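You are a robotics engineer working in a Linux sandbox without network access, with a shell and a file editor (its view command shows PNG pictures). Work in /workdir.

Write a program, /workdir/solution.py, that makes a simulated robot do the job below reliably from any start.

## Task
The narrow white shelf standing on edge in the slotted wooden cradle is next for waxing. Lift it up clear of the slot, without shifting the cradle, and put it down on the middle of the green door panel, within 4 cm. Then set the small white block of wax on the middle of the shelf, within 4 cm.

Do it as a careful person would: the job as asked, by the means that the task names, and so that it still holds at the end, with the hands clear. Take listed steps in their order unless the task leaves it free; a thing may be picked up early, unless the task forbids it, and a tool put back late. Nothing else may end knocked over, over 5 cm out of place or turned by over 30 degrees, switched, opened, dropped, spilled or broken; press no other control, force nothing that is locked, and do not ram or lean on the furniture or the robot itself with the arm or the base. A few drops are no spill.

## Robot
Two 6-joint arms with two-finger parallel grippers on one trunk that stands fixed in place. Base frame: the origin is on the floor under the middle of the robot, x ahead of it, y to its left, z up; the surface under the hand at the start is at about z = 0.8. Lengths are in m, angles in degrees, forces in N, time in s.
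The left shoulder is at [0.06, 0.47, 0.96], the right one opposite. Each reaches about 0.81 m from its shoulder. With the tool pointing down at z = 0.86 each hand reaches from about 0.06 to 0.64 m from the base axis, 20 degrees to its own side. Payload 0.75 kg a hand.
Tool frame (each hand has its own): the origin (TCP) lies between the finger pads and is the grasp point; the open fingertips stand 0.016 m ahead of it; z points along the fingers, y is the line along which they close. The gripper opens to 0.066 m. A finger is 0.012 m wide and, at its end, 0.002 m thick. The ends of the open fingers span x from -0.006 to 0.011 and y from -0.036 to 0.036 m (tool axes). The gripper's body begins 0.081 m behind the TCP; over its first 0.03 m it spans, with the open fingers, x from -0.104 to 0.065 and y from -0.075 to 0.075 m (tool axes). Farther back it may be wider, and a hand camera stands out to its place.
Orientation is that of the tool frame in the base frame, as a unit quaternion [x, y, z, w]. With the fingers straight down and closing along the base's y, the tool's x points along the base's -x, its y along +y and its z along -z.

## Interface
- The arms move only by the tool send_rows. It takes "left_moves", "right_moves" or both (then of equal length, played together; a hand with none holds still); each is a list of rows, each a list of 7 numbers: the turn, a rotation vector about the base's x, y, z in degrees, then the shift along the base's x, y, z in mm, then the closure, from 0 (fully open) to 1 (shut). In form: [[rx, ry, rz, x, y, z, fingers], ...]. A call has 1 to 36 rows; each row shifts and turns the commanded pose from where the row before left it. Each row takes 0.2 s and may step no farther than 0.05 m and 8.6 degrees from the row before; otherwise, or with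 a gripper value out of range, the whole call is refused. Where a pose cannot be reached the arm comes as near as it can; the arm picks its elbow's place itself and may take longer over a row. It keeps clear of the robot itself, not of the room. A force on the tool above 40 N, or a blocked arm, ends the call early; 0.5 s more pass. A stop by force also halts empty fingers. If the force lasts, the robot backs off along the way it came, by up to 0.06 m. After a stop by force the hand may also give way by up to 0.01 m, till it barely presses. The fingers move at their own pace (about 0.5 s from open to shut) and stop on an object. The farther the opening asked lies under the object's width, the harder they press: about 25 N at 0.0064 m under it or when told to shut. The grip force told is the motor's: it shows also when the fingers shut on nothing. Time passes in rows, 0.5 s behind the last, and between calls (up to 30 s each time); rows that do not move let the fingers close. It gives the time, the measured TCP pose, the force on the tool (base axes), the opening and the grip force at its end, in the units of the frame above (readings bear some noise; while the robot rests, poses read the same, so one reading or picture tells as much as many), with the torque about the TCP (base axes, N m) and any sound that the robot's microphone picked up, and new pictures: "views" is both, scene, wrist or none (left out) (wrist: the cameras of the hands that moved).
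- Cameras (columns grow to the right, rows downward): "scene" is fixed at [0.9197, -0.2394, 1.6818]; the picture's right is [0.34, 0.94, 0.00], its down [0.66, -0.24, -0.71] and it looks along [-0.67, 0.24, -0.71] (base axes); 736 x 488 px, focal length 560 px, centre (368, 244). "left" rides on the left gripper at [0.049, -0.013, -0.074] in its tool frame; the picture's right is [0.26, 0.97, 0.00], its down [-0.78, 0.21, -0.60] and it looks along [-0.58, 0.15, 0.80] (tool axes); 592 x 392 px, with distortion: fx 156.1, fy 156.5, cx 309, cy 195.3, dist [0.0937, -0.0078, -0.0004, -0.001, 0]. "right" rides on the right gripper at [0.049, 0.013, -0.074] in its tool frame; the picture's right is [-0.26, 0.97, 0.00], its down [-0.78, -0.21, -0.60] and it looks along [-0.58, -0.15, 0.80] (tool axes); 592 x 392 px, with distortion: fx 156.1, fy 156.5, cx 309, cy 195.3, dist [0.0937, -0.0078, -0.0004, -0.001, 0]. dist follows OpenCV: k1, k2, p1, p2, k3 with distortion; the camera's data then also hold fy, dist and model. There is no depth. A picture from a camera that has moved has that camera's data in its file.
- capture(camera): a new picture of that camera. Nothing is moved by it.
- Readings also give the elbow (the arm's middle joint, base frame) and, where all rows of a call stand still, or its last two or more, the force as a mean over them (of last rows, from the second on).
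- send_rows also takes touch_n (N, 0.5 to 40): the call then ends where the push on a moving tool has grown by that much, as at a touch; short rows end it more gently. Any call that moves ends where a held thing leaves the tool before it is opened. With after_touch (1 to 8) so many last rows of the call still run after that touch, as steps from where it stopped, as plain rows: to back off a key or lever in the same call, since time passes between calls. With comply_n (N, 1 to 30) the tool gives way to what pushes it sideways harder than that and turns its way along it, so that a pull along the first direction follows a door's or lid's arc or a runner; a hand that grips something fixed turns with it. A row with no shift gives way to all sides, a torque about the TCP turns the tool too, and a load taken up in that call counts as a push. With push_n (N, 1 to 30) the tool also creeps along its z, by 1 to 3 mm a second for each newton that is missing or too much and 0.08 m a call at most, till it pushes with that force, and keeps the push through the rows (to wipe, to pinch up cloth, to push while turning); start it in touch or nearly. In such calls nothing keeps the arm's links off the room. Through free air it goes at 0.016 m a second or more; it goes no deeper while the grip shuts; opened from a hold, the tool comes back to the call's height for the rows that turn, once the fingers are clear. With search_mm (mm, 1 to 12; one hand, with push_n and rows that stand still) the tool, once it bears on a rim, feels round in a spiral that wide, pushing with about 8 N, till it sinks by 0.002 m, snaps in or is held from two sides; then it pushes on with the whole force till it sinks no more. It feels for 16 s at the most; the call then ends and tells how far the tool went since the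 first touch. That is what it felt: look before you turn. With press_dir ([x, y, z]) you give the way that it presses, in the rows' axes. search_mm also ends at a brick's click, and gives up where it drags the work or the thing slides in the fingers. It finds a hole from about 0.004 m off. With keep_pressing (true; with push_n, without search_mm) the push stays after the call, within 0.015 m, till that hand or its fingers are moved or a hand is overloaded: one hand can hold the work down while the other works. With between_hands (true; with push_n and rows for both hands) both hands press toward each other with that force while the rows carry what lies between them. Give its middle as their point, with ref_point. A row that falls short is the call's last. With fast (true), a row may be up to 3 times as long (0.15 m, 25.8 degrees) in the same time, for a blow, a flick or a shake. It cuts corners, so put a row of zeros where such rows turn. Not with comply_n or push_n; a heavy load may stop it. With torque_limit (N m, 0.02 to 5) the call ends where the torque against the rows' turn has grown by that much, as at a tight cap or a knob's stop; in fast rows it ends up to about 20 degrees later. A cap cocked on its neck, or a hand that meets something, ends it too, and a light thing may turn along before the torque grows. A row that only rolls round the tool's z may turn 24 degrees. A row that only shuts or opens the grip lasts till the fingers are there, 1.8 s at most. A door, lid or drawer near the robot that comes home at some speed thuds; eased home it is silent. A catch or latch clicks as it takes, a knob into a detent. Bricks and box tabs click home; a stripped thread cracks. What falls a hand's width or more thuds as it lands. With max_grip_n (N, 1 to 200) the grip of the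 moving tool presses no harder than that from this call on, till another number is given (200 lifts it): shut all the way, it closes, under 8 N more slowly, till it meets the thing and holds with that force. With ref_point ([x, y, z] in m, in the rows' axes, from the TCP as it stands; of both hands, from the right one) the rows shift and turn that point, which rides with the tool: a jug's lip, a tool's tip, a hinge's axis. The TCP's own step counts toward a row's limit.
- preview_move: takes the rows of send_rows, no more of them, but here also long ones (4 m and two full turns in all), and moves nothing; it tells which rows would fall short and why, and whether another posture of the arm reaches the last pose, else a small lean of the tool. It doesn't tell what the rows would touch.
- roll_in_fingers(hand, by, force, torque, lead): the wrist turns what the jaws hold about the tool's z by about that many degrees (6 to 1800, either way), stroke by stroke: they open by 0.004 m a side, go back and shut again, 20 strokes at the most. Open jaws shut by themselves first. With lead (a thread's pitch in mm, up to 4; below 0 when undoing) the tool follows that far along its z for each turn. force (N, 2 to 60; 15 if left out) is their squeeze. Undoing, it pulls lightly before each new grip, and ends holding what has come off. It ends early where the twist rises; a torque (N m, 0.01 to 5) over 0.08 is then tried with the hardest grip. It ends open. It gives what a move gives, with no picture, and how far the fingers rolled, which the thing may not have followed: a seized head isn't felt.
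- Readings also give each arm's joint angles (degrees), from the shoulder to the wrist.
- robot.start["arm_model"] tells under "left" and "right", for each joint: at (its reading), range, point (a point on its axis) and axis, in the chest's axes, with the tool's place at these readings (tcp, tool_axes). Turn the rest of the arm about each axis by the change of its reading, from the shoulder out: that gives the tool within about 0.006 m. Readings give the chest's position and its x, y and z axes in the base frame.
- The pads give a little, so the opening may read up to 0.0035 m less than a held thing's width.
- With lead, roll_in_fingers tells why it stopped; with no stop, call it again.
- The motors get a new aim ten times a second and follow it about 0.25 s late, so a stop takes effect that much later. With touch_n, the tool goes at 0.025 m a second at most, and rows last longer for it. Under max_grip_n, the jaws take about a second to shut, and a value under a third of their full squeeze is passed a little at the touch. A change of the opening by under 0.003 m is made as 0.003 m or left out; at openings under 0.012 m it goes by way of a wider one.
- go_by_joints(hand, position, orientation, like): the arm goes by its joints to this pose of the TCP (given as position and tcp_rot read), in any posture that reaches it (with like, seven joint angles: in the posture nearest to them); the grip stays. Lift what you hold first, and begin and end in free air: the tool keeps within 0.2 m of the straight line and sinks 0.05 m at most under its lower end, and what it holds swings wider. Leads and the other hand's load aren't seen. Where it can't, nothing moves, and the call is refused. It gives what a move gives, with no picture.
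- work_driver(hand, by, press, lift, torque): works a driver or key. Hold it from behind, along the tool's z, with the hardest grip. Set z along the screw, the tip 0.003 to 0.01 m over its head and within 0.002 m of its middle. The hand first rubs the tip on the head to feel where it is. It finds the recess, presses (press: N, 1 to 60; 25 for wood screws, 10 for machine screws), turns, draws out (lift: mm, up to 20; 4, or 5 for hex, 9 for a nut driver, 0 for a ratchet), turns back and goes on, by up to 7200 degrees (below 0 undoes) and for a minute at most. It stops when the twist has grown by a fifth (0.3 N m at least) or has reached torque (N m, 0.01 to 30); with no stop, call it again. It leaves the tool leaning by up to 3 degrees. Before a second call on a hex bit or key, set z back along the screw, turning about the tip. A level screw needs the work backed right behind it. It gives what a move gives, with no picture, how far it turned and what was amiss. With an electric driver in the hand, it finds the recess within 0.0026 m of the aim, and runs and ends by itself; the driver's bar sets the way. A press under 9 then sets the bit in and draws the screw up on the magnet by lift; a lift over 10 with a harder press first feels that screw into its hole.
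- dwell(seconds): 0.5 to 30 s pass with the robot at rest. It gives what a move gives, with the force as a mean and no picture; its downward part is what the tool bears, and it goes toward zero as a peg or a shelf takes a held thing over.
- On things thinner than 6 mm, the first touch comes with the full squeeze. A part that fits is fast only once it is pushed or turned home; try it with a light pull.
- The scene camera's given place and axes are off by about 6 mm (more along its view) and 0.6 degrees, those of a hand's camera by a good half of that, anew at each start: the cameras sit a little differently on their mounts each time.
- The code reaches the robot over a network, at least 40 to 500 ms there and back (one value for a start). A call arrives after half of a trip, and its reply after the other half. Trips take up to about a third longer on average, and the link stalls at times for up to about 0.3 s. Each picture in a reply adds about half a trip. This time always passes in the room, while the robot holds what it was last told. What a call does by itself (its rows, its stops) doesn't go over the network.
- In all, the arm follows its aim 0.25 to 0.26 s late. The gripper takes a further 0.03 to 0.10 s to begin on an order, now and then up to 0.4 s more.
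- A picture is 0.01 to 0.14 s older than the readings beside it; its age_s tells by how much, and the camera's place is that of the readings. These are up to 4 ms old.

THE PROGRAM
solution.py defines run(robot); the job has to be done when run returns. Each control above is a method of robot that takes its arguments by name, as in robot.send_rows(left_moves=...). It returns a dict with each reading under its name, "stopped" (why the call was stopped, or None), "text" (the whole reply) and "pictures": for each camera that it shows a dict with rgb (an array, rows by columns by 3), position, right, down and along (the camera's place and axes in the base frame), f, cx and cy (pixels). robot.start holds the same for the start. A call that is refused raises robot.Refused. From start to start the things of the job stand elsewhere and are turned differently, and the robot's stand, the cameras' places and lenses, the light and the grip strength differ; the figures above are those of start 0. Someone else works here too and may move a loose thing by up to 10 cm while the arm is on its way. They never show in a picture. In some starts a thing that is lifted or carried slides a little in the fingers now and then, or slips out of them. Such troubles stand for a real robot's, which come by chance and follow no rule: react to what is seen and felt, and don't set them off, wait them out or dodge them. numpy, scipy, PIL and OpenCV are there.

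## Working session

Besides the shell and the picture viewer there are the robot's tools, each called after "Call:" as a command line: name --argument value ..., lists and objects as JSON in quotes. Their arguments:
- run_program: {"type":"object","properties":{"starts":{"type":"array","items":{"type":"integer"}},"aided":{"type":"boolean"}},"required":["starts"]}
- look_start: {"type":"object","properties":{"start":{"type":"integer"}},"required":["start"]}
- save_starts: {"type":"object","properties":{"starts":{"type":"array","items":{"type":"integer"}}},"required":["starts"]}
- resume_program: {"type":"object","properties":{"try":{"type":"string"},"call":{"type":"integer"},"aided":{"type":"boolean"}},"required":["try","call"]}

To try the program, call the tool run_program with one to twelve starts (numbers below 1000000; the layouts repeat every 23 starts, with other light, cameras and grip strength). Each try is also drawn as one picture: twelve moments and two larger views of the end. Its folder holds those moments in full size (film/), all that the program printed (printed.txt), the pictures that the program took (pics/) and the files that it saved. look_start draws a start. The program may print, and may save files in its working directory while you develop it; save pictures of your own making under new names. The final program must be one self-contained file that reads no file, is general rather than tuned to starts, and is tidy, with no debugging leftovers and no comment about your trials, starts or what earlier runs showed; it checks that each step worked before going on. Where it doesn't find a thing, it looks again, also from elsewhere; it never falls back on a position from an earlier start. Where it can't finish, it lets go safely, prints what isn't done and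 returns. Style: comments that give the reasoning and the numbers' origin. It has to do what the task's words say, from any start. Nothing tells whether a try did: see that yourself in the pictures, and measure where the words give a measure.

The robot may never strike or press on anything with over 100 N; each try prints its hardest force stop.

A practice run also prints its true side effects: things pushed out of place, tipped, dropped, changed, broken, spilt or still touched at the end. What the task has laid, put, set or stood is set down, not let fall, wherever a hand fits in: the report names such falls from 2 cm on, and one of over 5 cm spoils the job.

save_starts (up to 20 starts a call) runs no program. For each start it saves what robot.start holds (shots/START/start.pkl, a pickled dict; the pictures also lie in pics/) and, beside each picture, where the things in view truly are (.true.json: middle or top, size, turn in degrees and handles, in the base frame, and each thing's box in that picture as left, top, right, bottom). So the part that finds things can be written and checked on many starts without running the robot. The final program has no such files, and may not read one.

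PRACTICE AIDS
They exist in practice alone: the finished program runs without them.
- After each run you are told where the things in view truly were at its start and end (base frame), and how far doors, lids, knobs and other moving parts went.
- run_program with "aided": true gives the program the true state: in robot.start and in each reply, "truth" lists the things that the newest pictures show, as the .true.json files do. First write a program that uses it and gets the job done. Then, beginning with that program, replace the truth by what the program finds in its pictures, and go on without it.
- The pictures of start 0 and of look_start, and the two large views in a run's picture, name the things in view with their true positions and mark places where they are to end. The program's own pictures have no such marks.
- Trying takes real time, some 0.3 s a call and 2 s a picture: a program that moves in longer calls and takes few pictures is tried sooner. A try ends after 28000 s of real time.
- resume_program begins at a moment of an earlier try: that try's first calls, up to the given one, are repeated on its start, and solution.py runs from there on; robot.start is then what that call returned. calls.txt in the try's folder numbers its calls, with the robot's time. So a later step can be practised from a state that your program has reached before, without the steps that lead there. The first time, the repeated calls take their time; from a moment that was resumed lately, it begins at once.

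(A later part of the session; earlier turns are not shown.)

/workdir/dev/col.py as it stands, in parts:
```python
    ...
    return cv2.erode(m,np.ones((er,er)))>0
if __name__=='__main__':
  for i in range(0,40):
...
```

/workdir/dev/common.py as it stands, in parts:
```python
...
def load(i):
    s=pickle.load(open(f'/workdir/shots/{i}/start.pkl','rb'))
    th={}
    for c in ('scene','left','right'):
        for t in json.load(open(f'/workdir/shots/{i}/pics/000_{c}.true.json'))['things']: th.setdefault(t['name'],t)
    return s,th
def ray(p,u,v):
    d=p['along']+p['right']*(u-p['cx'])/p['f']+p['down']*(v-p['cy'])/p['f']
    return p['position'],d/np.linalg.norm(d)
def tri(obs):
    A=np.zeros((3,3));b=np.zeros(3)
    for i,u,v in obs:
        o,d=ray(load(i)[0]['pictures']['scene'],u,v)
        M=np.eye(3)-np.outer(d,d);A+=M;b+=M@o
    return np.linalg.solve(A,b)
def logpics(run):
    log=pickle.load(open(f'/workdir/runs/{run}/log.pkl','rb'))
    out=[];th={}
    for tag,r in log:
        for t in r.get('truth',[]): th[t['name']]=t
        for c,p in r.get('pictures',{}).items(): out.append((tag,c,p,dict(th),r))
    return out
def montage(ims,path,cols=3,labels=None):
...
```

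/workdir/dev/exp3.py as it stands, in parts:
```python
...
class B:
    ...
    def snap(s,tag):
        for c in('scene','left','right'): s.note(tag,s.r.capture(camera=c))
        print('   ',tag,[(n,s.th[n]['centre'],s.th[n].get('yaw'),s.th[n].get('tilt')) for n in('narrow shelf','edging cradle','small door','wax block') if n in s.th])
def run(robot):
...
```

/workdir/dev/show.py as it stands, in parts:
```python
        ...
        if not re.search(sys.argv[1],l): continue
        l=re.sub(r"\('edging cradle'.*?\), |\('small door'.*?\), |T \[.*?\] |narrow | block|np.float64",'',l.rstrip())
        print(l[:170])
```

View /tmp/a.png

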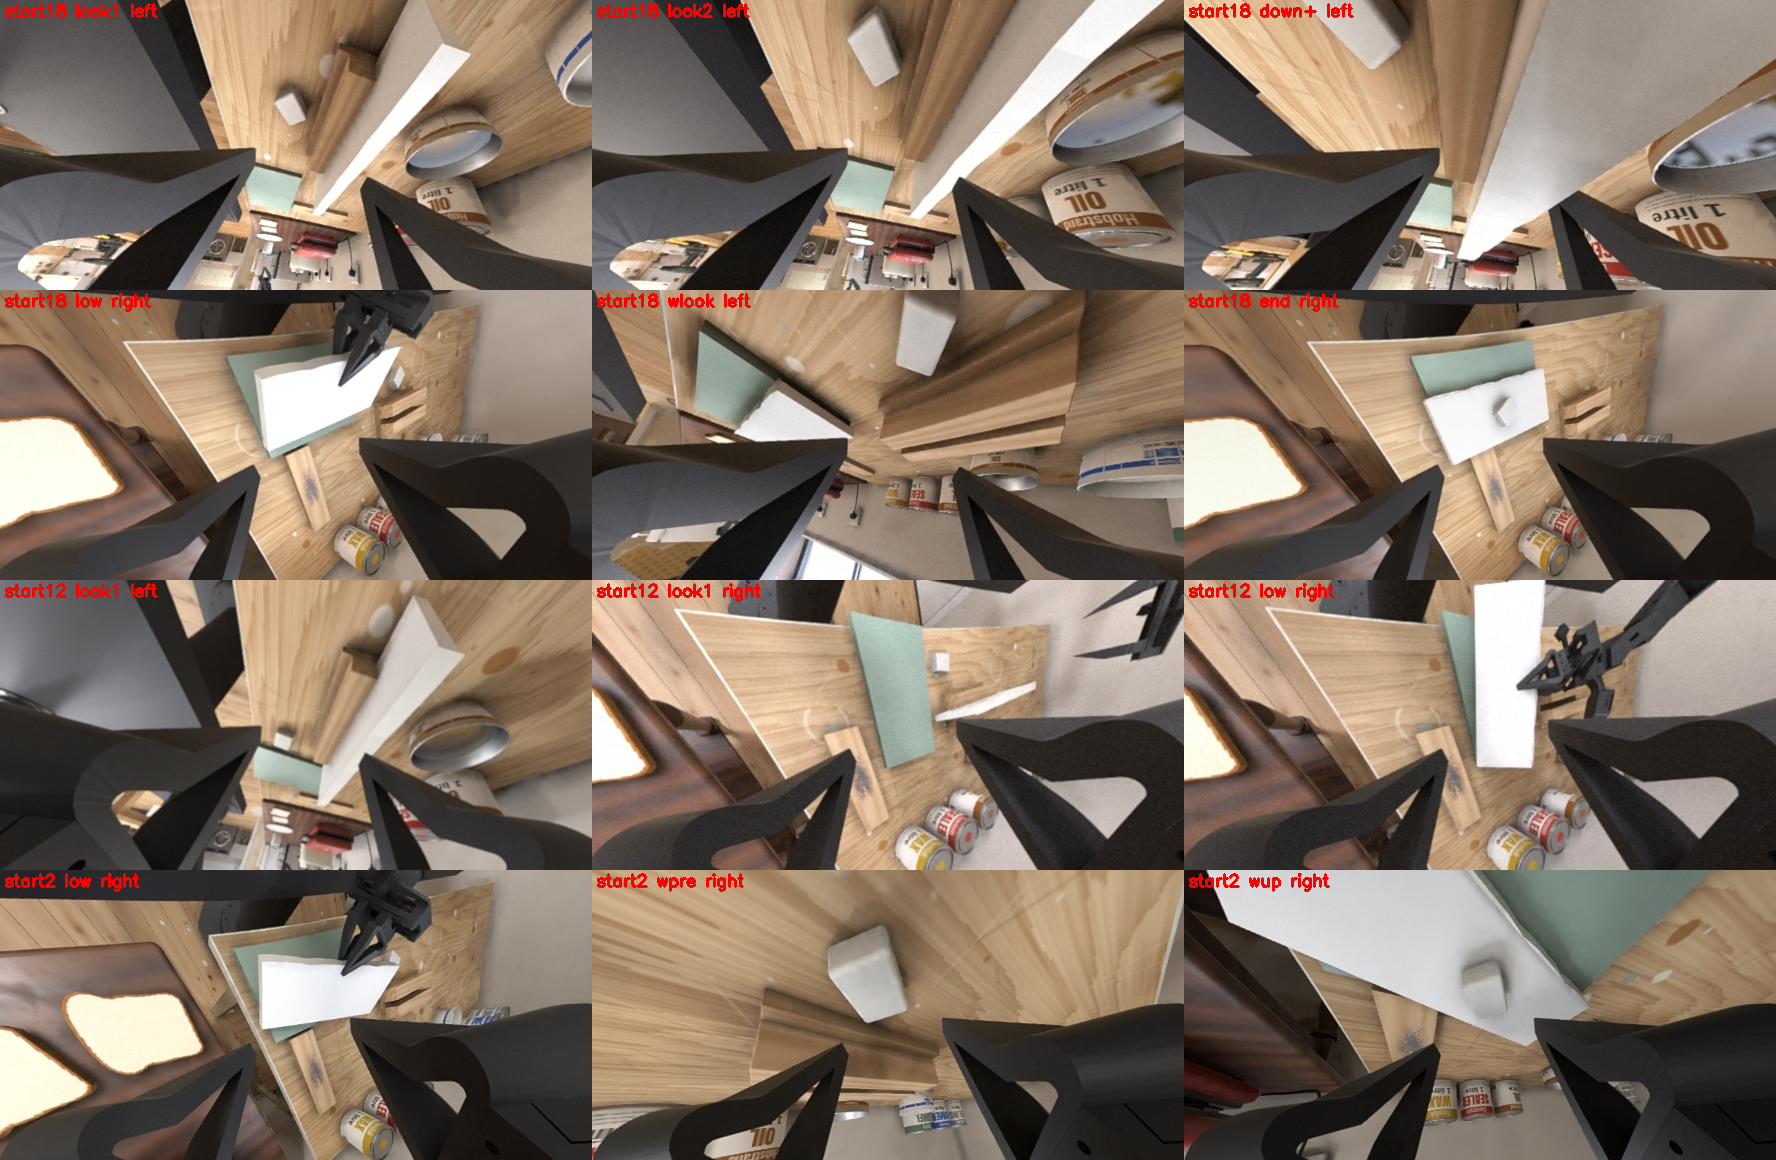

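```bash
cd /workdir/dev; cat > vis.py <<'E'
import cv2
import numpy as np
from scipy.optimize import least_squares
from scipy.spatial.transform import Rotation

UP = np.array([0.0, 0.0, 1.0])
TABLE_Z = 0.8


def turn(vector):
    """Rotation matrix of a rotation vector in degrees."""
    return Rotation.from_rotvec(vector, degrees=True).as_matrix()


def rotvec(matrix):
    return Rotation.from_matrix(matrix).as_rotvec(degrees=True)


def ramp(x, zero, one):
    return np.clip((x - zero) / (one - zero), 0.0, 1.0)


class Box:
    def __init__(self, centre, axes, size, colour):
        self.centre = np.array(centre, float)
        self.axes = axes
        self.size = np.array(size, float)
        self.colour = colour

    def at(self, centre, axes=None):
        return Box(centre, self.axes if axes is None else axes, self.size, self.colour)

    def moved(self, step):
        return self.at(self.centre + step[:3] / 1000, turn(step[3:]) @ self.axes)

    def corners(self):
        signs = np.array([[a, b, c] for a in (-.5, .5) for b in (-.5, .5) for c in (-.5, .5)])
        return self.centre + (signs * self.size) @ self.axes.T

    @property
    def yaw(self):
        return np.degrees(np.arctan2(self.axes[1, 0], self.axes[0, 0]))

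    def edge_points(self, spacing):
        """Points along the 12 edges (box axes), their directions, and the normals of the two faces there."""
        points, along, first, second = [], [], [], []
        unit = np.eye(3)
        for k in range(3):
            i, j = (k + 1) % 3, (k + 2) % 3
            n = max(1, round(self.size[k] / spacing))
            for s in (np.arange(n) + 0.5) / n - 0.5:
                for a in (-1, 1):
                    for b in (-1, 1):
                        points.append((s * unit[k] + a * unit[i] / 2 + b * unit[j] / 2) * self.size)
                        along.append(unit[k] * self.size[k] / n)
                        first.append(a * unit[i])
                        second.append(b * unit[j])
        return [np.array(x) for x in (points, along, first, second)]

    def hides(self, eye, points):
        """Which of the points lie behind this box as seen from eye (slab test)."""
        origin = (eye - self.centre) @ self.axes
        ray = (points - eye) @ self.axes + 1e-12
        a, b = (-self.size / 2 - origin) / ray, (self.size / 2 - origin) / ray
        enter, leave = np.minimum(a, b).max(-1), np.maximum(a, b).min(-1)
        return (enter < leave) & (enter < 1) & (leave > 0)


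class View:
    def __init__(self, picture, pivot=None, wood=None):
        self.rgb = picture["rgb"]
        self.eye0 = np.array(picture["position"], float)
        self.axes0 = np.column_stack([picture[k] for k in ("right", "down", "along")])
        self.pivot = self.eye0 if pivot is None else pivot
        self.focal = np.array([picture["f"], picture.get("fy", picture["f"])])
        self.middle = np.array([picture["cx"], picture["cy"]]) - 0.5
        self.dist = picture.get("dist", np.zeros(5))
        self.set_error(np.zeros(6))
        rgb = self.rgb.astype(np.float32)
        self.sharp = cv2.GaussianBlur(rgb, (0, 0), 0.6)
        log = np.log(cv2.GaussianBlur(rgb, (0, 0), 0.9) + 8)
        self.tint = np.dstack([log.mean(2), log[..., 0] - log[..., 2], log[..., 1] - (log[..., 0] + log[..., 2]) / 2])
        self.wood = self.wood_tint() if wood is None else wood
        light, warm, green = np.moveaxis(self.tint - self.wood, 2, 0)
        self.lit = ramp(light, -1.0, -0.6)
        cool = ramp(warm, -0.05, -0.35)
        greenish = ramp(green - 0.09 * warm, 0.02, 0.06)
        self.maps = {"white": cool * (1 - greenish) * self.lit,
                     "green": ramp(warm, -0.15, -0.4) * greenish * ramp(light, -1.3, -0.9)}

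    def wood_tint(self):
        x, y = np.mgrid[0.22:0.7:0.01, -0.4:0.6:0.01]
        pixels, inside = self.project(np.stack([x, y, np.full_like(x, TABLE_Z)], -1))
        tint = self.sample(self.tint, pixels)[inside]
        tint = tint[tint[:, 0] > np.percentile(tint[:, 0], 90) - 0.7]
        return np.median(tint[tint[:, 1] > np.percentile(tint[:, 1], 80) - 0.15], 0)

    def set_error(self, error):
        self.error = error
        twist = turn(error[3:])
        self.eye = self.pivot + error[:3] / 1000 + twist @ (self.eye0 - self.pivot)
        self.axes = twist @ self.axes0

    def project(self, points):
        local = (points - self.eye) @ self.axes
        flat = local[..., :2] / np.maximum(local[..., 2:], 1e-3)
        r2 = np.minimum((flat ** 2).sum(-1, keepdims=True), 6.0)
        k1, k2, p1, p2, _ = self.dist
        x, y = flat[..., :1], flat[..., 1:]
        pixels = flat * (1 + k1 * r2 + k2 * r2 ** 2) + 2 * (p1 * y + p2 * x) * flat + r2 * np.array([p2, p1])
        pixels = pixels * self.focal + self.middle
        limit = np.array(self.rgb.shape[1::-1]) - 4
        return pixels, (local[..., 2] > 0.01) & (r2[..., 0] < 6.0) & (pixels > 3).all(-1) & (pixels < limit).all(-1)

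    @staticmethod
    def sample(image, pixels):
        flat = pixels.reshape(-1, 2).astype(np.float32)
        count = len(flat)
        flat = np.resize(flat, (count // 1024 + 1, 1024, 2))   # remap takes at most 32767 a side
        values = cv2.remap(image.astype(np.float32, copy=False), flat, None, cv2.INTER_LINEAR, borderMode=cv2.BORDER_REPLICATE)
        return values.reshape(-1, *image.shape[2:])[:count].reshape(*pixels.shape[:-1], *image.shape[2:])

    def outline(self, centres, axes, shape, hidden_by=()):
        """For boxes at these poses: pixels of the edge points, outward normals, lengths (0 where unseen), rim flags."""
        points, along, first, second = [x @ np.swapaxes(axes, -1, -2) for x in shape]
        points = points + centres[..., None, :]
        sight = self.eye - points
        faces = (first * sight).sum(-1) > 0, (second * sight).sum(-1) > 0
        pixels, inside = self.project(points)
        tangent = (self.project(points + 0.1 * along)[0] - pixels) * 10
        length = np.linalg.norm(tangent, axis=-1) + 1e-9
        normal = np.stack([tangent[..., 1], -tangent[..., 0]], -1) / length[..., None]
        outward = self.project(points + 1e-3 * (first + second))[0] - pixels
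        normal *= np.where((normal * outward).sum(-1) < 0, -1, 1)[..., None]
        seen = inside & (faces[0] | faces[1])
        for other in hidden_by:
            seen &= ~other.hides(self.eye, points)
        return pixels, normal, length * seen, faces[0] != faces[1]


def outline_scores(view, box, centres, axes, gap, hidden_by=()):
    """How well each pose's outline parts the box's colour (inside) from other colours (outside): about 0 to 1."""
    shape = box.edge_points(box.size.max() / 8 if box.size.max() > 0.1 else 0.015)
    colour = cv2.GaussianBlur(view.maps[box.colour].astype(np.float32), (0, 0), gap / 2.5)
    scores = []
    for i in range(0, len(centres), 2000):
        pixels, normal, length, rim = view.outline(centres[i:i + 2000], axes[i:i + 2000], shape, hidden_by)
        step = view.sample(colour, pixels - gap * normal) - view.sample(colour, pixels + gap * normal)
        weight = np.minimum(length, 25) * rim
        scores.append((weight * step).sum(1) / (weight.sum(1) + 40))
    return np.concatenate(scores)


def search(view, box, low, high, step, yaws, hidden_by=(), keep=4):
    """The best distinct level poses of the box within an x-y window."""
    x, y = np.mgrid[low[0]:high[0]:step, low[1]:high[1]:step]
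    centres = np.column_stack([x.ravel(), y.ravel(), np.full(x.size, box.centre[2])])
    pixels, inside = view.project(centres + UP * box.size[2] / 2)
    near = cv2.dilate(view.maps[box.colour].astype(np.float32), np.ones((5, 5)))
    centres = centres[inside & (view.sample(near, pixels) > 0.4)]
    if not len(centres):
        return []
    gap = np.clip(0.6 * step * view.focal[0] / np.median(np.linalg.norm(centres - view.eye, axis=1)), 2.5, 12)
    turns = turn(np.outer(yaws, UP))
    axes = np.tile(turns, (len(centres), 1, 1))
    centres = np.repeat(centres, len(yaws), 0)
    scores = outline_scores(view, box, centres, axes, gap, hidden_by)
    found = []
    while len(found) < keep and scores.max() > 0.1:
        best = scores.argmax()
        found.append(box.at(centres[best], axes[best]))
        scores[np.linalg.norm(centres - centres[best], axis=1) < 0.03] = 0
    return found


def match_edges(view, box, reach, hidden_by=()):
    """Looks up to reach pixels to either side of the box's edges for the true ones."""
    shape = box.edge_points(0.005)
    pixels, normal, length, rim = view.outline(box.centre, box.axes, shape, hidden_by)
    use = (length > 0) & (rim | (reach <= 3))
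    if not use.any():
        return np.zeros((0, 3)), np.zeros((0, 2)), np.zeros((0, 2)), np.zeros(0), 0.0
    points, pixels, normal, length, rim = shape[0][use], pixels[use], normal[use], length[use], rim[use]
    offsets = np.arange(-reach, reach + 0.1, 0.5)
    line = pixels[:, None] + offsets[:, None] * normal[:, None]
    across = normal[:, None]
    colour = view.maps[box.colour]
    step = view.sample(colour, line - 2 * across) - view.sample(colour, line + 2 * across)
    contrast = np.linalg.norm(view.sample(view.sharp, line - 0.7 * across) - view.sample(view.sharp, line + 0.7 * across), axis=-1)
    if reach > 3:
        strength = step * (view.sample(view.lit, line + 3 * across) > 0.3) * (1 - 0.4 * (offsets / reach) ** 2)
        least = 0.15
    else:
        strength = contrast * np.where(rim[:, None], ramp(step, 0.05, 0.2), view.sample(colour, line) > 0.3)
        least = 8.0
    best = np.clip(strength.argmax(1), 1, len(offsets) - 2)
    before, peak, after = (strength[np.arange(len(best)), best + k] for k in (-1, 0, 1))
    good = (peak > least) & (peak >= np.maximum(before, after))
    offset = offsets[best] + 0.25 * (after - before) / np.maximum(2 * peak - before - after, 1e-6)
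    weight = np.minimum(length, 8) / 8
    support = (weight * rim * good).sum() / ((weight * rim).sum() + 3)
    return points[good], (pixels + offset[:, None] * normal)[good], normal[good], np.sqrt(weight[good]), support


def fit(views, boxes, reaches, hidden_by=()):
    """views: [(view, mean, spread)], boxes: [(box, prior box, spread)]."""
    start = [b for b, _, _ in boxes]
    mean = np.concatenate([m for _, m, _ in views] + [np.r_[(p.centre - b.centre) * 1000, rotvec(p.axes @ b.axes.T)] for b, p, _ in boxes])
    spread = np.concatenate([s for _, _, s in views] + [s for _, _, s in boxes]).astype(float)
    state = np.concatenate([v.error for v, _, _ in views] + [np.zeros(6)] * len(boxes))
    free = spread > 0
    state[~free] = mean[~free]

    def apply(values):
        state[free] = values
        parts = state.reshape(-1, 6).copy()
        for (view, _, _), part in zip(views, parts):
            view.set_error(part)
        return [b.moved(part) for b, part in zip(start, parts[len(views):])]

    now = apply(state[free])
    for reach in reaches:
        matches = [(view, k, match_edges(view, box, reach, [*hidden_by, *now[:k], *now[k + 1:]]))
                   for view, _, _ in views for k, box in enumerate(now)]
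        scale = max(0.6, reach / 4)

        def residuals(values):
            moved = apply(values)
            out = [(values - mean[free]) / spread[free]]
            for view, k, (points, pixels, normal, weight, _) in matches:
                miss = ((view.project(moved[k].centre + points @ moved[k].axes.T)[0] - pixels) * normal).sum(1) / scale
                out.append(weight * np.sign(miss) * np.sqrt(np.log1p(miss ** 2)) * 1.5)
            return np.concatenate(out)

        now = apply(least_squares(residuals, state[free], x_scale=np.minimum(spread[free], 5), max_nfev=8).x)
    return now, np.array([m[4] for _, _, m in matches]).reshape(len(views), -1)
E
cat > t1.py <<'E'
from common import *; from vis import *; import time,sys
np.set_printoptions(suppress=True,precision=1,linewidth=200,floatmode='fixed',sign=' ')
COL={'narrow shelf':'white','small door':'green','wax block':'white'}
def tbox(t):
    size=np.array(t['size']);c=np.array(t['centre'])
    if t['name']=='narrow shelf': size=np.array([.32,.016,.118]); c=c-[0,0,.001]
    return Box(c,turn([0,0,t['yaw']]),size,COL.get(t['name']))
def cradle(sh): return Box([*sh.centre[:2],.83],sh.axes,[.2,.08,.06],None)
def draw(v,boxes,k=1,hid=()):
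    im=cv2.resize(v.rgb,None,fx=k,fy=k,interpolation=cv2.INTER_CUBIC)
    for b in boxes:
        px,n,l,rim=v.outline(b.centre,b.axes,b.edge_points(.005),hid)
        for p in px[l>0]: cv2.circle(im,tuple(((p+.5)*k-.5).round().astype(int).tolist()),1 if k>1 else 0,(255,0,0),-1)
    return im
if __name__=='__main__':
  ims=[]
  for i in (18,26,29,31,13,3):
    s,th=load(i); v=View(s['pictures']['scene'])
    ims.append(np.dstack([v.maps['white'],v.maps['green']+v.maps['white'],v.maps['white']+.3*(1-v.lit)]).clip(0,1).__mul__(255).astype(np.uint8)[::,::])
  montage([cv2.resize(i,None,fx=.7,fy=.7) for i in ims],'/tmp/a.png',3)
  for i in range(40):
    s,th=load(i); v=View(s['pictures']['scene']); o=f'{i:2}'
    for n,step,ya in(('narrow shelf',.01,4),('small door',.015,6),('wax block',.006,15)):
        t0=time.time()
        T=tbox(th[n]); hid=[cradle(tbox(th['narrow shelf'])),tbox(th['narrow shelf'])] if n=='wax block' else []
        c=search(v,T,(.2,-.4),(.66,.55),step,np.arange(0,180,ya),hid)
        res=[]
        for b in c:
            (f,),sup=fit([(v,np.zeros(6),np.zeros(6))],[(b,b,[30,30,0,0,0,20])],(6,4,2.5),hid)
            res.append((outline_scores(v,f,f.centre[None],f.axes[None],2.5,hid)[0],sup[0,0],f))
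        res.sort(key=lambda r:-r[0]); sc,sup,f=res[0]
        others=[r for r in res if np.linalg.norm(r[2].centre-f.centre)>.03]
        o+=f' | {(f.centre-T.centre)[:2]*1000} {(f.yaw-T.yaw+90)%180-90:5.1f} sc {sc:.2f} sup {sup:.2f} 2nd {others[0][0] if others else 0:.2f} {time.time()-t0:.1f}s'
    print(o,flush=True)
E
python t1.py
```

```text
 0 | [-9.2  5.6]  -0.7 sc 0.58 sup 0.60 2nd 0.33 0.9s | [-8.2 -2.8]  -0.5 sc 0.84 sup 0.73 2nd 0.47 0.3s | [-6.9 -0.1]   2.0 sc 0.56 sup 0.78 2nd 0.40 0.5s
 1 | [ -3.1 -39.1]   1.5 sc 0.45 sup 0.52 2nd 0.41 0.8s | [ -4.7 -16.3]  -0.0 sc 0.77 sup 0.65 2nd 0.00 0.3s | [ -3.9 -11.1]  -2.2 sc 0.53 sup 0.81 2nd 0.32 0.5s
 2 | [ 7.0 -5.2]   0.0 sc 0.54 sup 0.55 2nd 0.31 1.2s | [ 3.3 -7.4]   0.3 sc 0.66 sup 0.82 2nd 0.38 0.3s | [ 1.2 -0.8]   0.9 sc 0.53 sup 0.80 2nd 0.31 0.8s
 3 | [ 7.2 -2.1]  -1.2 sc 0.43 sup 0.58 2nd 0.25 1.0s | [12.8 -4.6]  -0.1 sc 0.88 sup 0.95 2nd 0.61 0.3s | [15.1 -7.0]   1.8 sc 0.49 sup 0.83 2nd 0.39 0.5s
 4 | [ 21.3  21.7]   0.5 sc 0.41 sup 0.47 2nd 0.24 1.4s | [ 15.0  19.8]   0.8 sc 0.69 sup 0.64 2nd 0.44 0.3s | [ 11.0  18.6]  -2.7 sc 0.52 sup 0.74 2nd 0.37 0.9s
 5 | [ 6.3 -4.1]  -0.6 sc 0.59 sup 0.61 2nd 0.25 1.2s | [ 7.6 -8.9]  -0.3 sc 0.74 sup 0.85 2nd 0.47 0.3s | [ 10.9 -12.3] -10.3 sc 0.50 sup 0.56 2nd 0.41 0.6s
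 6 | [ 1.0  5.1]  -0.4 sc 0.54 sup 0.62 2nd 0.34 0.8s | [-5.5 21.5]   0.3 sc 0.61 sup 0.67 2nd 0.38 0.3s | [-5.4 15.0]  -5.3 sc 0.48 sup 0.69 2nd 0.42 0.5s
 7 | [-5.6  2.1]  -0.2 sc 0.58 sup 0.63 2nd 0.32 1.0s | [-1.7 -7.2]  -0.1 sc 0.76 sup 0.72 2nd 0.38 0.3s | [ -1.0 -10.4]   1.2 sc 0.57 sup 0.74 2nd 0.34 0.6s
 8 | [ 7.6  8.2]  -0.1 sc 0.46 sup 0.52 2nd 0.30 0.9s | [ 12.7  11.0]  -0.2 sc 0.69 sup 0.56 2nd 0.46 0.3s | [ 13.6   9.8]   2.2 sc 0.58 sup 0.84 2nd 0.32 0.4s
 9 | [ 2.5 -2.2]  -0.2 sc 0.59 sup 0.69 2nd 0.38 0.9s | [ 6.9 -8.7]   0.5 sc 0.86 sup 0.94 2nd 0.47 0.3s | [ 8.0 -9.1]  -1.5 sc 0.56 sup 0.68 2nd 0.37 0.5s
10 | [-3.1 31.3]  -0.3 sc 0.56 sup 0.67 2nd 0.37 0.9s | [  0.1  19.3]  -0.2 sc 0.79 sup 0.72 2nd 0.49 0.3s | [  0.3  18.5]   1.9 sc 0.61 sup 0.83 2nd 0.34 0.4s
11 | [ 1.4 -4.8]   0.1 sc 0.42 sup 0.52 2nd 0.26 1.2s | [-4.1 -5.5]   0.3 sc 0.72 sup 0.57 2nd 0.43 0.3s | [-5.8 -5.6]   0.6 sc 0.53 sup 0.73 2nd 0.43 0.8s
12 | [ 2.6  5.2]  -0.2 sc 0.57 sup 0.73 2nd 0.35 1.0s | [ 6.4 -1.0]  -0.5 sc 0.79 sup 0.75 2nd 0.49 0.3s | [ 6.9 -2.2]   0.7 sc 0.56 sup 0.80 2nd 0.31 0.5s
13 | [-10.9  25.1]   2.1 sc 0.43 sup 0.57 2nd 0.23 1.6s | [-15.9  13.5]   0.9 sc 0.75 sup 0.63 2nd 0.42 0.3s | [-17.4  14.9]   0.7 sc 0.49 sup 0.78 2nd 0.33 0.9s
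14 | [  8.6  20.6]  -0.6 sc 0.62 sup 0.75 2nd 0.00 1.0s | [ 0.6  4.6]  -0.0 sc 0.69 sup 0.87 2nd 0.41 0.3s | [ 0.3  7.4]   2.4 sc 0.59 sup 0.74 2nd 0.30 0.6s
15 | [-12.0  -7.1]   0.2 sc 0.43 sup 0.49 2nd 0.31 0.9s | [-10.2  -9.8]   0.1 sc 0.79 sup 0.72 2nd 0.46 0.3s | [-8.8 -6.1]   2.1 sc 0.61 sup 0.80 2nd 0.54 0.4s
16 | [  2.1  28.6]  -0.3 sc 0.67 sup 0.87 2nd 0.00 0.9s | [  4.0  10.4]   0.1 sc 0.88 sup 0.94 2nd 0.57 0.3s | [  4.9  12.7]  -2.9 sc 0.58 sup 0.81 2nd 0.32 0.5s
17 | [ 11.1  22.2]  -1.0 sc 0.56 sup 0.61 2nd 0.39 0.7s | [ 11.3  11.6]  -0.6 sc 0.77 sup 0.80 2nd 0.47 0.3s | [ 14.4  12.2]   4.6 sc 0.56 sup 0.68 2nd 0.34 0.4s
18 | [-5.6 18.3]  -0.2 sc 0.53 sup 0.59 2nd 0.20 0.9s | [ 4.2  9.1]   0.9 sc 0.74 sup 0.86 2nd 0.48 0.3s | [ 3.5  8.1]  -1.9 sc 0.45 sup 0.54 2nd 0.41 0.5s
19 | [-2.1 16.5]  -0.6 sc 0.52 sup 0.60 2nd 0.29 1.1s | [  1.5  16.0]  -0.4 sc 0.78 sup 0.95 2nd 0.52 0.3s | [  3.9  14.0]  -2.6 sc 0.48 sup 0.63 2nd 0.45 0.4s
20 | [ 4.3 -1.6]  -0.3 sc 0.61 sup 0.69 2nd 0.36 1.0s | [10.0 -9.4]  -0.1 sc 0.78 sup 0.51 2nd 0.44 0.3s | [  9.2 -12.4]  -0.6 sc 0.54 sup 0.60 2nd 0.35 0.5s
21 | [ 2.9 -2.9]  -0.4 sc 0.52 sup 0.59 2nd 0.25 1.0s | [-5.1 -1.7]  -0.6 sc 0.80 sup 0.83 2nd 0.42 0.3s | [-4.3 -2.0]   1.2 sc 0.58 sup 0.63 2nd 0.52 0.7s
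22 | [-2.0 13.8]  -0.0 sc 0.60 sup 0.67 2nd 0.40 0.5s | [  0.4  11.0]  -0.4 sc 0.86 sup 0.82 2nd 0.47 0.3s | [  0.4  10.8]   0.9 sc 0.62 sup 0.83 2nd 0.45 0.4s
23 | [ -3.7 -31.5]   0.9 sc 0.46 sup 0.55 2nd 0.46 0.9s | [-6.5 19.8]  -0.2 sc 0.46 sup 0.51 2nd 0.31 0.2s | [-2.9 11.7]   2.5 sc 0.47 sup 0.65 2nd 0.35 0.4s
24 | [-2.4  6.7]  -0.3 sc 0.67 sup 0.89 2nd 0.00 1.0s | [-4.2  0.9]   0.3 sc 0.86 sup 0.75 2nd 0.57 0.3s | [-5.4  0.6]   3.4 sc 0.57 sup 0.72 2nd 0.32 0.6s
25 | [  2.9  16.1]   0.1 sc 0.72 sup 0.74 2nd 0.50 0.9s | [ 6.3  2.5]   0.0 sc 0.89 sup 0.95 2nd 0.52 0.3s | [ 6.7  2.2]   1.3 sc 0.59 sup 0.81 2nd 0.34 0.5s
26 | [ 14.0   2.4]  -0.2 sc 0.48 sup 0.58 2nd 0.24 1.2s | [ 5.7 -2.8]   0.2 sc 0.47 sup 0.61 2nd 0.29 0.3s | [ 5.9  2.6]   2.4 sc 0.54 sup 0.74 2nd 0.51 0.9s
27 | [-10.4  -8.6]  -0.5 sc 0.52 sup 0.58 2nd 0.34 0.9s | [-9.5 -7.8]  -0.4 sc 0.72 sup 0.69 2nd 0.35 0.3s | [-6.4 -9.1]  -0.9 sc 0.53 sup 0.70 2nd 0.46 0.4s
28 | [-0.5 -3.4]   0.1 sc 0.55 sup 0.56 2nd 0.33 1.0s | [ 5.3 -2.8]   0.2 sc 0.85 sup 0.93 2nd 0.50 0.3s | [ 5.3 -8.2]   0.2 sc 0.58 sup 0.72 2nd 0.49 0.5s
29 | [11.9 -9.7]   1.4 sc 0.56 sup 0.68 2nd 0.00 0.8s | [ 18.7 -11.5]   0.7 sc 0.80 sup 0.90 2nd 0.57 0.2s | [ 16.7 -10.6]  -2.5 sc 0.66 sup 0.81 2nd 0.36 0.5s
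30 | [-10.6  28.0]   0.5 sc 0.77 sup 0.89 2nd 0.00 0.9s | [-7.7 12.6]   0.3 sc 0.86 sup 0.85 2nd 0.47 0.3s | [-7.9 13.9]   3.8 sc 0.58 sup 0.78 2nd 0.36 0.5s
31 | [-10.8  19.3]  -0.4 sc 0.53 sup 0.61 2nd 0.34 1.0s | [-7.7  9.6]   0.2 sc 0.75 sup 0.72 2nd 0.46 0.3s | [-7.3  8.8]   0.6 sc 0.57 sup 0.83 2nd 0.42 0.5s
32 | [-0.4  0.7]  -0.7 sc 0.48 sup 0.62 2nd 0.29 1.1s | [-5.8  0.4]  -0.4 sc 0.60 sup 0.78 2nd 0.53 0.3s | [ 7.4 -3.1]   0.2 sc 0.53 sup 0.58 2nd 0.49 0.4s
33 | [  3.6  12.7]  -0.3 sc 0.54 sup 0.60 2nd 0.28 0.8s | [ 8.3  1.7]  -0.0 sc 0.71 sup 0.74 2nd 0.39 0.2s | [ 7.4 -0.4]   5.5 sc 0.60 sup 0.68 2nd 0.30 0.4s
34 | [  1.8  12.2]  -0.4 sc 0.57 sup 0.59 2nd 0.30 0.9s | [ 7.7  3.1]  -0.2 sc 0.71 sup 0.75 2nd 0.39 0.3s | [ 7.9 -0.1]   2.9 sc 0.55 sup 0.81 2nd 0.36 0.5s
35 | [-0.7  4.6]  -0.3 sc 0.57 sup 0.71 2nd 0.00 1.6s | [ 4.2 -9.2]  -0.1 sc 0.80 sup 0.78 2nd 0.47 0.3s | [  5.4 -11.0]   7.6 sc 0.55 sup 0.69 2nd 0.36 0.8s
36 | [-11.1   7.2]   0.1 sc 0.58 sup 0.64 2nd 0.34 1.0s | [-3.6 -0.1]   0.4 sc 0.74 sup 0.88 2nd 0.48 0.3s | [-4.2 -1.5]  -6.4 sc 0.56 sup 0.63 2nd 0.43 0.6s
37 | [-11.2  11.4]  -0.4 sc 0.58 sup 0.62 2nd 0.30 1.1s | [-6.6  2.8]  -0.3 sc 0.79 sup 0.93 2nd 0.41 0.3s | [-6.3  2.3]  -1.5 sc 0.63 sup 0.82 2nd 0.44 0.6s
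38 | [ 3.2  4.4]  -0.6 sc 0.56 sup 0.61 2nd 0.33 0.8s | [ 4.7  2.3]  -0.5 sc 0.79 sup 0.86 2nd 0.51 0.3s | [ 7.4  0.0]  -3.9 sc 0.59 sup 0.71 2nd 0.34 0.5s
39 | [-2.7 13.7]  -0.4 sc 0.57 sup 0.62 2nd 0.22 1.1s | [ 2.4  2.9]  -0.1 sc 0.80 sup 0.80 2nd 0.48 0.3s | [ 2.9  2.3]   2.0 sc 0.55 sup 0.79 2nd 0.41 0.5s
```

View /tmp/a.png

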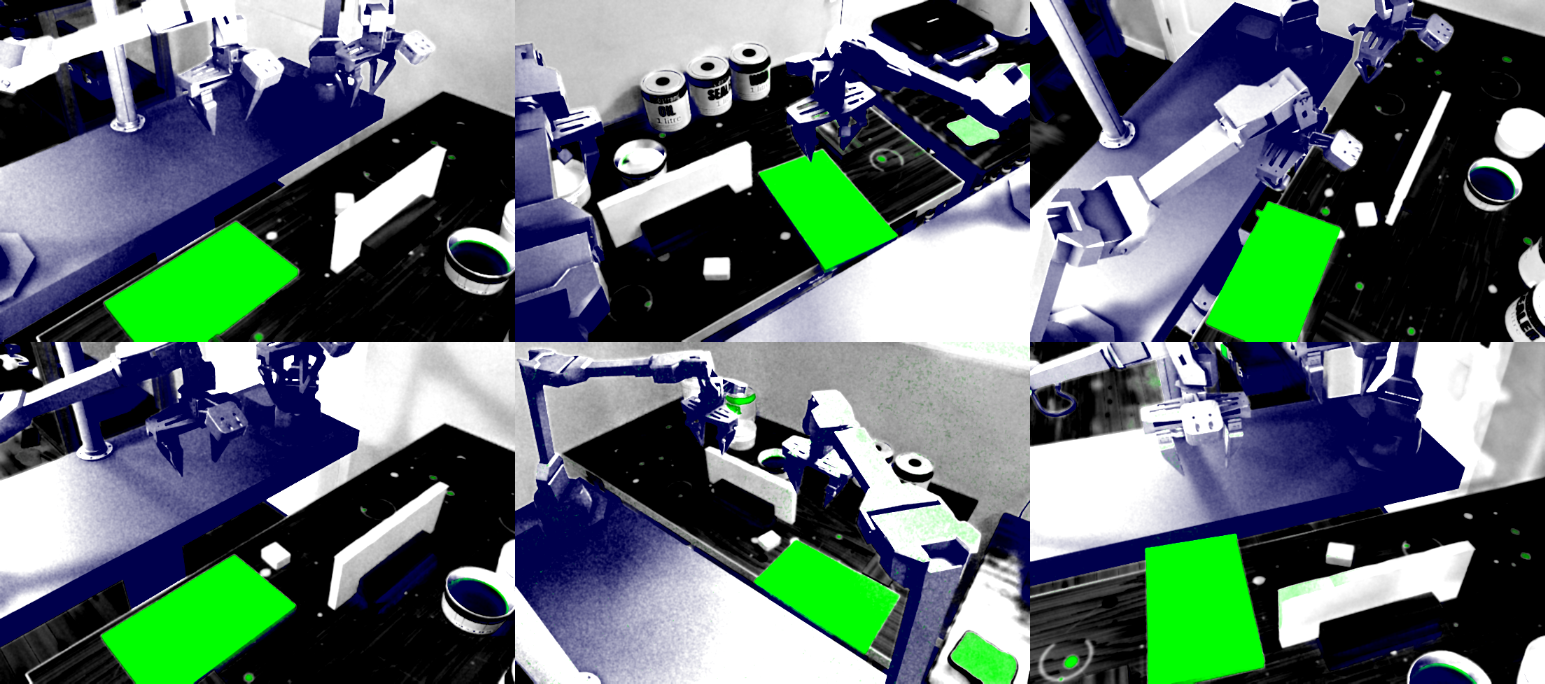

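```bash
cd /workdir/dev; cat > t2.py <<'E'
from t1 import *
ims=[]
for i in (1,23,10,30,4,15):
    s,th=load(i); v=View(s['pictures']['scene'])
    bs=[tbox(th[n]) for n in('small door','wax block','narrow shelf')]
    hid=[cradle(bs[2])]
    _,sup=fit([(v,np.zeros(6),[6,6,6,.6,.6,.6])],[(b,b,np.zeros(6)) for b in bs[:2]],(20,14,8,4,2.5),hid)
    print(i,v.error,sup)
    im=draw(v,bs,2); px=v.project(bs[2].corners())[0]*2; c=px.mean(0).astype(int)
    x0=np.clip(c[0]-290,0,1472-580);y0=np.clip(c[1]-230,0,976-460)
    ims.append(im[y0:y0+460,x0:x0+580])
montage(ims,'/tmp/a.png',3)
E
python t2.py
```

```text
1 [-2.7 30.1 -5.1 -0.6 -0.4  0.1] [[ 0.8  0.4]]
23 [-2.7 -1.7  6.8 -0.2 -0.3  0.4] [[ 0.5  0.8]]
10 [-1.5 -7.4  0.7 -0.5 -0.1  0.3] [[ 0.7  0.8]]
30 [-6.4 -2.1  2.8 -0.5 -0.6 -0.2] [[ 0.8  0.8]]
4 [-3.3 -4.4  7.6 -0.1  0.5 -1.0] [[ 0.8  0.5]]
15 [-6.9 -2.3 -2.5  0.4 -0.7 -0.3] [[ 0.8  0.8]]
```

View /tmp/a.png

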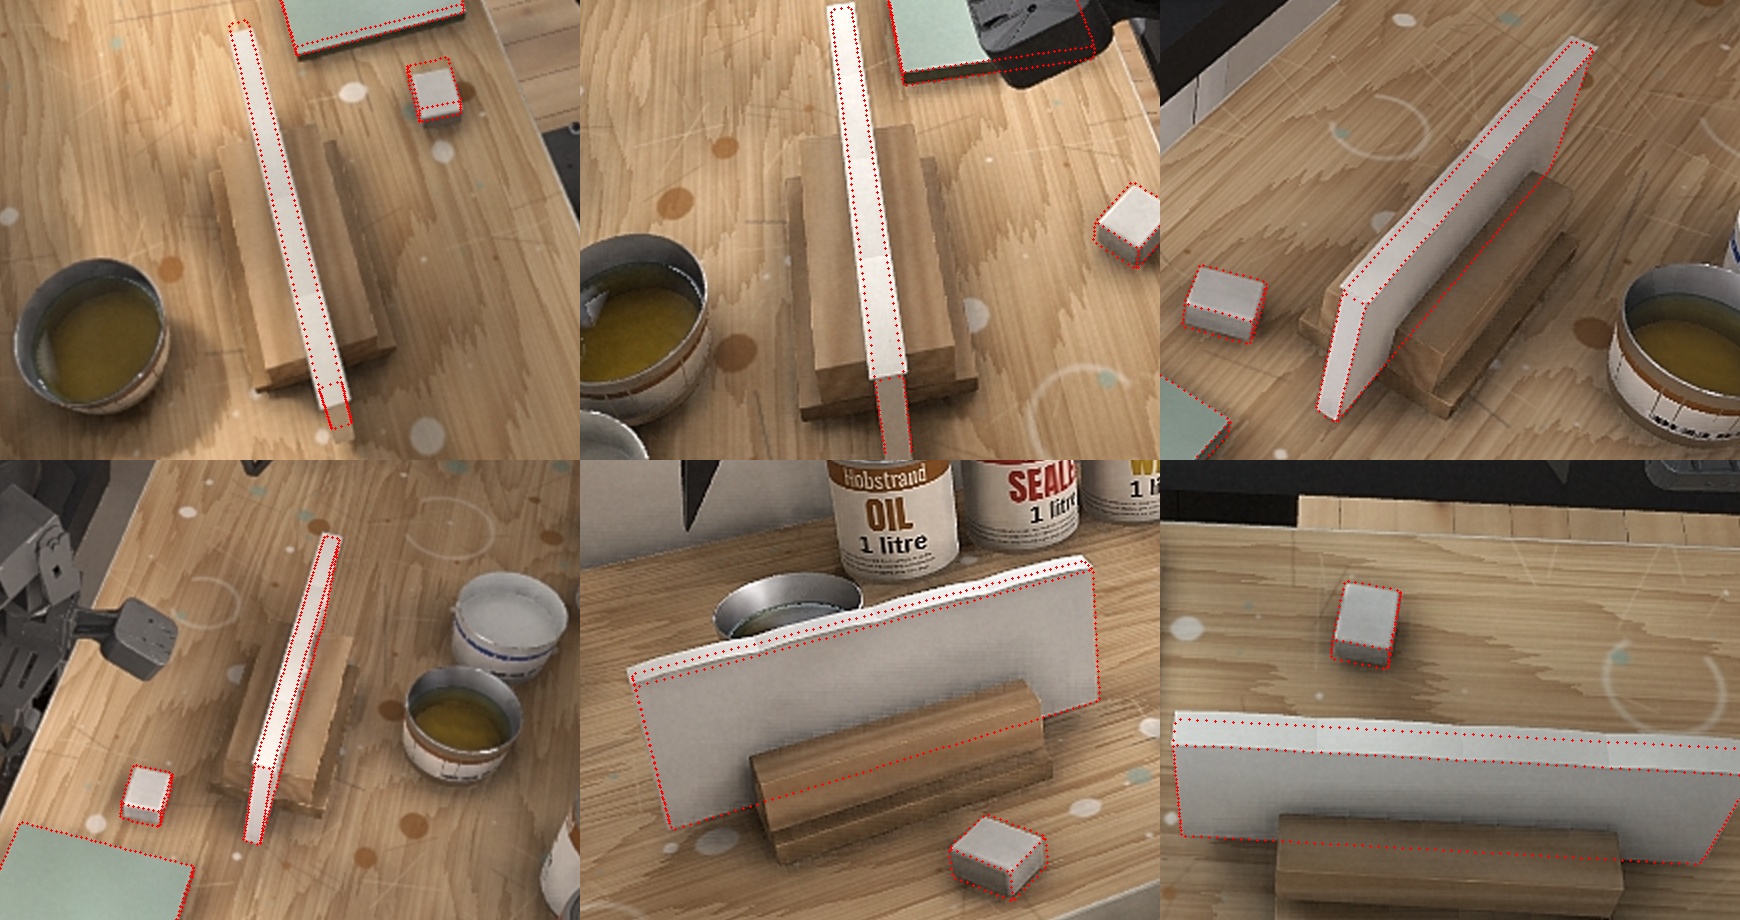

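```bash
cd /workdir/dev; python - <<'E'
from t1 import *
ims=[]
for run,k,box in (('005_start12',('look1','left'),(370,0,500,130)),('005_start18',('look1','left'),(370,0,500,130)),('005_start13',('open','left'),(150,0,450,300)),('005_start2',('wup','right'),(280,40,410,170))):
    for t,c,p,_,_ in logpics(run):
        if (t.rstrip('+'),c)==k: ims.append(cv2.resize(p['rgb'][box[1]:box[3],box[0]:box[2]],(450,450),interpolation=cv2.INTER_CUBIC)); break
montage(ims,'/tmp/a.png',4)
E
```

```text
(no output)
```

View /tmp/a.png

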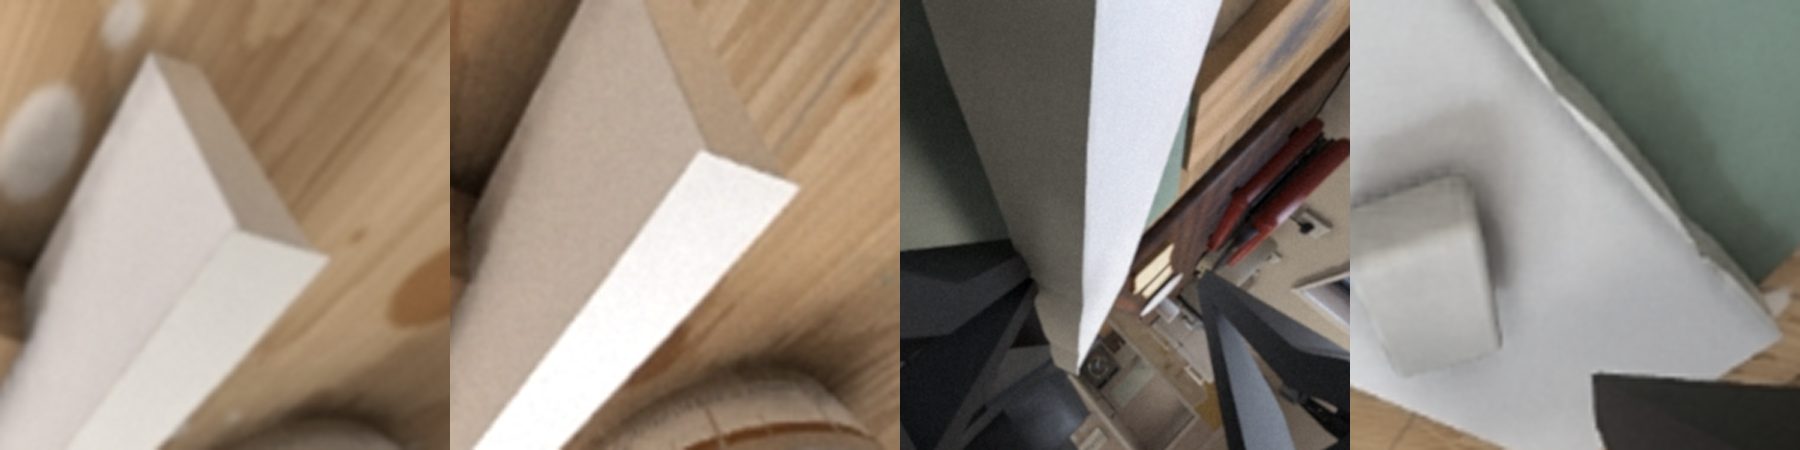

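```bash
cd /workdir/dev; python - <<'E'
s=open('vis.py').read()
s=s.replace('''    def __init__(self, centre, axes, size, colour):''','''    def __init__(self, centre, axes, size, colour, band=None):''').replace('''        self.colour = colour
''','''        self.colour = colour
        self.band = band
''').replace("self.size, self.colour)","self.size, self.colour, self.band)")
s=s.replace('''        return [np.array(x) for x in (points, along, first, second)]
''','''        points, along, first, second = (np.array(x) for x in (points, along, first, second))
        outward = first + second
        if self.band is not None:
            top = outward[:, 2] > 0
            points[top] = points[top] * [1, self.band[0] / self.size[1], 1] + [0, 0, self.band[1]]
            outward[top, 2] = 0
            banded = top
        else:
            banded = np.zeros(len(points), bool)
        return points, along, first, second, outward, banded
''')
s=s.replace('''        points, along, first, second = [x @ np.swapaxes(axes, -1, -2) for x in shape]''','''        points, along, first, second, outward = [x @ np.swapaxes(axes, -1, -2) for x in shape[:5]]''')
s=s.replace("1e-3 * (first + second)","1e-3 * outward").replace("length * seen, faces[0] != faces[1]","length * seen, (faces[0] != faces[1]) | shape[5]")
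s=s.replace("cool * (1 - greenish) * self.lit","cool * (1 - greenish) * ramp(light, -0.7, -0.3)")
s=s.replace("strength = contrast * np.where(rim[:, None], ramp(step, 0.05, 0.2), view.sample(colour, line) > 0.3)","strength = contrast * np.where((rim & ~shape[5][use])[:, None], ramp(step, 0.03, 0.15), view.sample(colour, line - 2 * across) > 0.3)")
s=s.replace("    return now, np.array(","    fit.cost = residuals(state[free])\n    return now, np.array(")
open('vis.py','w').write(s)
s=open('t1.py').read()
s=s.replace("""    if t['name']=='narrow shelf': size=np.array([.32,.016,.118]); c=c-[0,0,.001]
    return Box(c,turn([0,0,t['yaw']]),size,COL.get(t['name']))""","""    return Box(c,turn([0,0,t['yaw']]),size,COL.get(t['name']),band if t['name']=='narrow shelf' else None)""").replace("def tbox(t):","def tbox(t,band=(.021,.002)):")
s=s.replace("def cradle(sh): return Box([*sh.centre[:2],.83],sh.axes,[.2,.08,.06],None)","def cradle(sh): return Box([*sh.centre[:2],.83],sh.axes,[.2,.08,.06],None)\ndef wview(p,r,c,wood=None): return View(p,np.array(r[c+'_position']),wood)")
open('t1.py','w').write(s)
E
cat > t3.py <<'E'
from t1 import *
ims=[];lb=[]
for st in (0,2,3,6,12,13,18,19):
    L=logpics(f'005_start{st}'); err=np.zeros(6); wood=None
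    for t,c,p,th,r in L:
        if c!='left' or t.rstrip('+') not in('look1','look2','pre','down'): continue
        v=wview(p,r,c,wood); wood=v.wood
        bs=[tbox(th[n]) for n in('narrow shelf','small door','wax block')]; hid=[cradle(bs[0])]
        if t=='look1':
            v.set_error(np.zeros(6))
            fit([(v,np.zeros(6),[5,5,5,4,4,4])],[(b,b,np.zeros(6)) for b in bs[:1]],(24,16,10),hid)
        else: v.set_error(err)
        _,sup=fit([(v,np.zeros(6),[8,8,8,4,4,4])],[(b,b,np.zeros(6)) for b in bs],(10,6,4,3,2),hid)
        err=v.error
        print(st,f'{t:6}',err,sup,'rms %.2f'%np.sqrt(np.mean(fit.cost**2)))
        if st in(3,18,19): ims.append(draw(v,bs,2,hid)[:560,300:1100]);lb.append(f'{st} {t}')
montage([cv2.resize(i,None,fx=.6,fy=.6,interpolation=cv2.INTER_AREA) for i in ims],'/tmp/a.png',4,lb)
E
python t3.py
```

```text
0 look1  [ 3.3  5.3  3.7 -0.4 -0.5  1.9] [[ 0.9  0.6  0.7]] rms 0.47
0 look2  [ 4.9  2.9  3.9 -0.3  0.2  2.1] [[ 0.9  0.5  0.7]] rms 0.59
0 pre    [ 5.8  5.5 -0.4 -1.2  0.3  1.8] [[ 0.9  0.4  0.0]] rms 0.52
0 down+  [ 4.2  4.7  4.1 -0.7 -0.3  2.2] [[ 0.9  0.3  0.5]] rms 0.53
2 look1  [ 3.6  8.8  7.4 -4.6 -1.6 -1.1] [[ 0.8  0.5  0.1]] rms 0.44
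2 look2  [ 3.4 13.6  4.8 -5.0 -2.5 -1.7] [[ 0.9  0.6  0.4]] rms 0.66
2 pre    [ 1.8 12.8  7.1 -5.1 -3.4 -1.3] [[ 0.9  0.5  0.3]] rms 0.63
2 down+  [ 5.8 15.0  8.6 -4.9 -4.8 -0.2] [[ 0.8  0.1  0.3]] rms 0.76
3 look1  [-3.1  6.9 -4.7  2.7  0.2 -4.0] [[ 0.9  0.6  0.4]] rms 0.50
3 look2  [-3.0  6.0 -4.0  3.0 -0.1 -4.0] [[ 0.9  0.5  0.5]] rms 0.69
3 pre    [-3.4 -5.5 -7.0  6.5 -0.0 -3.4] [[ 0.9  0.1  0.7]] rms 0.77
3 down+  [-4.1  2.9 -4.9  2.5 -0.3 -4.4] [[ 0.8  0.3  0.7]] rms 0.68
6 look1  [-1.7  4.0 -0.4  1.5  1.0 -0.9] [[ 0.8  0.4  0.6]] rms 0.49
6 look2  [ 0.8 -2.0 -2.2  2.0  2.0 -0.9] [[ 0.7  0.5  0.4]] rms 0.53
6 pre    [-1.4 -2.8 -8.0  1.3  0.9 -1.2] [[ 0.9  0.3  0.2]] rms 0.63
6 down+  [-2.2 -1.9 -2.2  1.3  1.4 -1.5] [[ 0.8  0.1  0.3]] rms 0.57
12 look1  [-3.8  0.6 -4.6  3.2  2.4 -1.3] [[ 0.9  0.7  0.5]] rms 0.46
12 look2  [ -3.6  24.4 -11.0   1.0  -0.9  -3.6] [[ 0.8  0.4  0.5]] rms 0.72
12 pre    [-3.1  3.6 -5.8  3.3  1.8 -1.4] [[ 0.9  0.4  0.3]] rms 0.60
12 down+  [-2.7  1.2 -6.6  3.1  2.9 -2.1] [[ 0.8  0.2  0.1]] rms 0.65
13 look1  [ 1.5  6.8 -4.0  2.2 -1.7 -0.1] [[ 0.9  0.7  0.4]] rms 0.45
13 look2  [ 2.1  4.1 -2.4  2.3 -0.9  0.0] [[ 0.9  0.6  0.5]] rms 0.56
13 pre    [ 1.9 18.5 -9.5  1.0 -1.4 -0.6] [[ 0.8  0.4  0.3]] rms 0.60
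13 down+  [ 0.6  3.7 -4.7  1.6 -1.6 -0.8] [[ 0.7  0.3  0.1]] rms 0.61
18 look1  [ 0.7  0.7 -0.1  0.4  1.8  1.0] [[ 0.7  0.6  0.2]] rms 0.47
18 look2  [-0.2 -3.3 -2.8  0.1  1.1  0.7] [[ 0.9  0.5  0.4]] rms 0.65
18 pre    [-0.9 -7.7 -5.7 -0.0  0.7  0.6] [[ 0.9  0.3  0.7]] rms 0.55
18 down+  [-0.8 -7.8 -5.8  0.2  0.7  0.7] [[ 0.8  0.2  0.6]] rms 0.56
19 look1  [ 2.9  4.2  2.9  0.4 -2.7 -0.9] [[ 0.9  0.7  0.5]] rms 0.42
19 look2  [ 1.7 18.0 -0.0 -0.9 -4.2 -1.9] [[ 0.9  0.5  0.6]] rms 0.64
19 pre    [ 1.1 19.0  2.8 -0.7 -3.6 -1.1] [[ 0.9  0.4  0.4]] rms 0.57
19 down+  [ 2.8 22.9  2.8 -0.7 -3.7 -1.2] [[ 0.9  0.3  0.3]] rms 0.62
```

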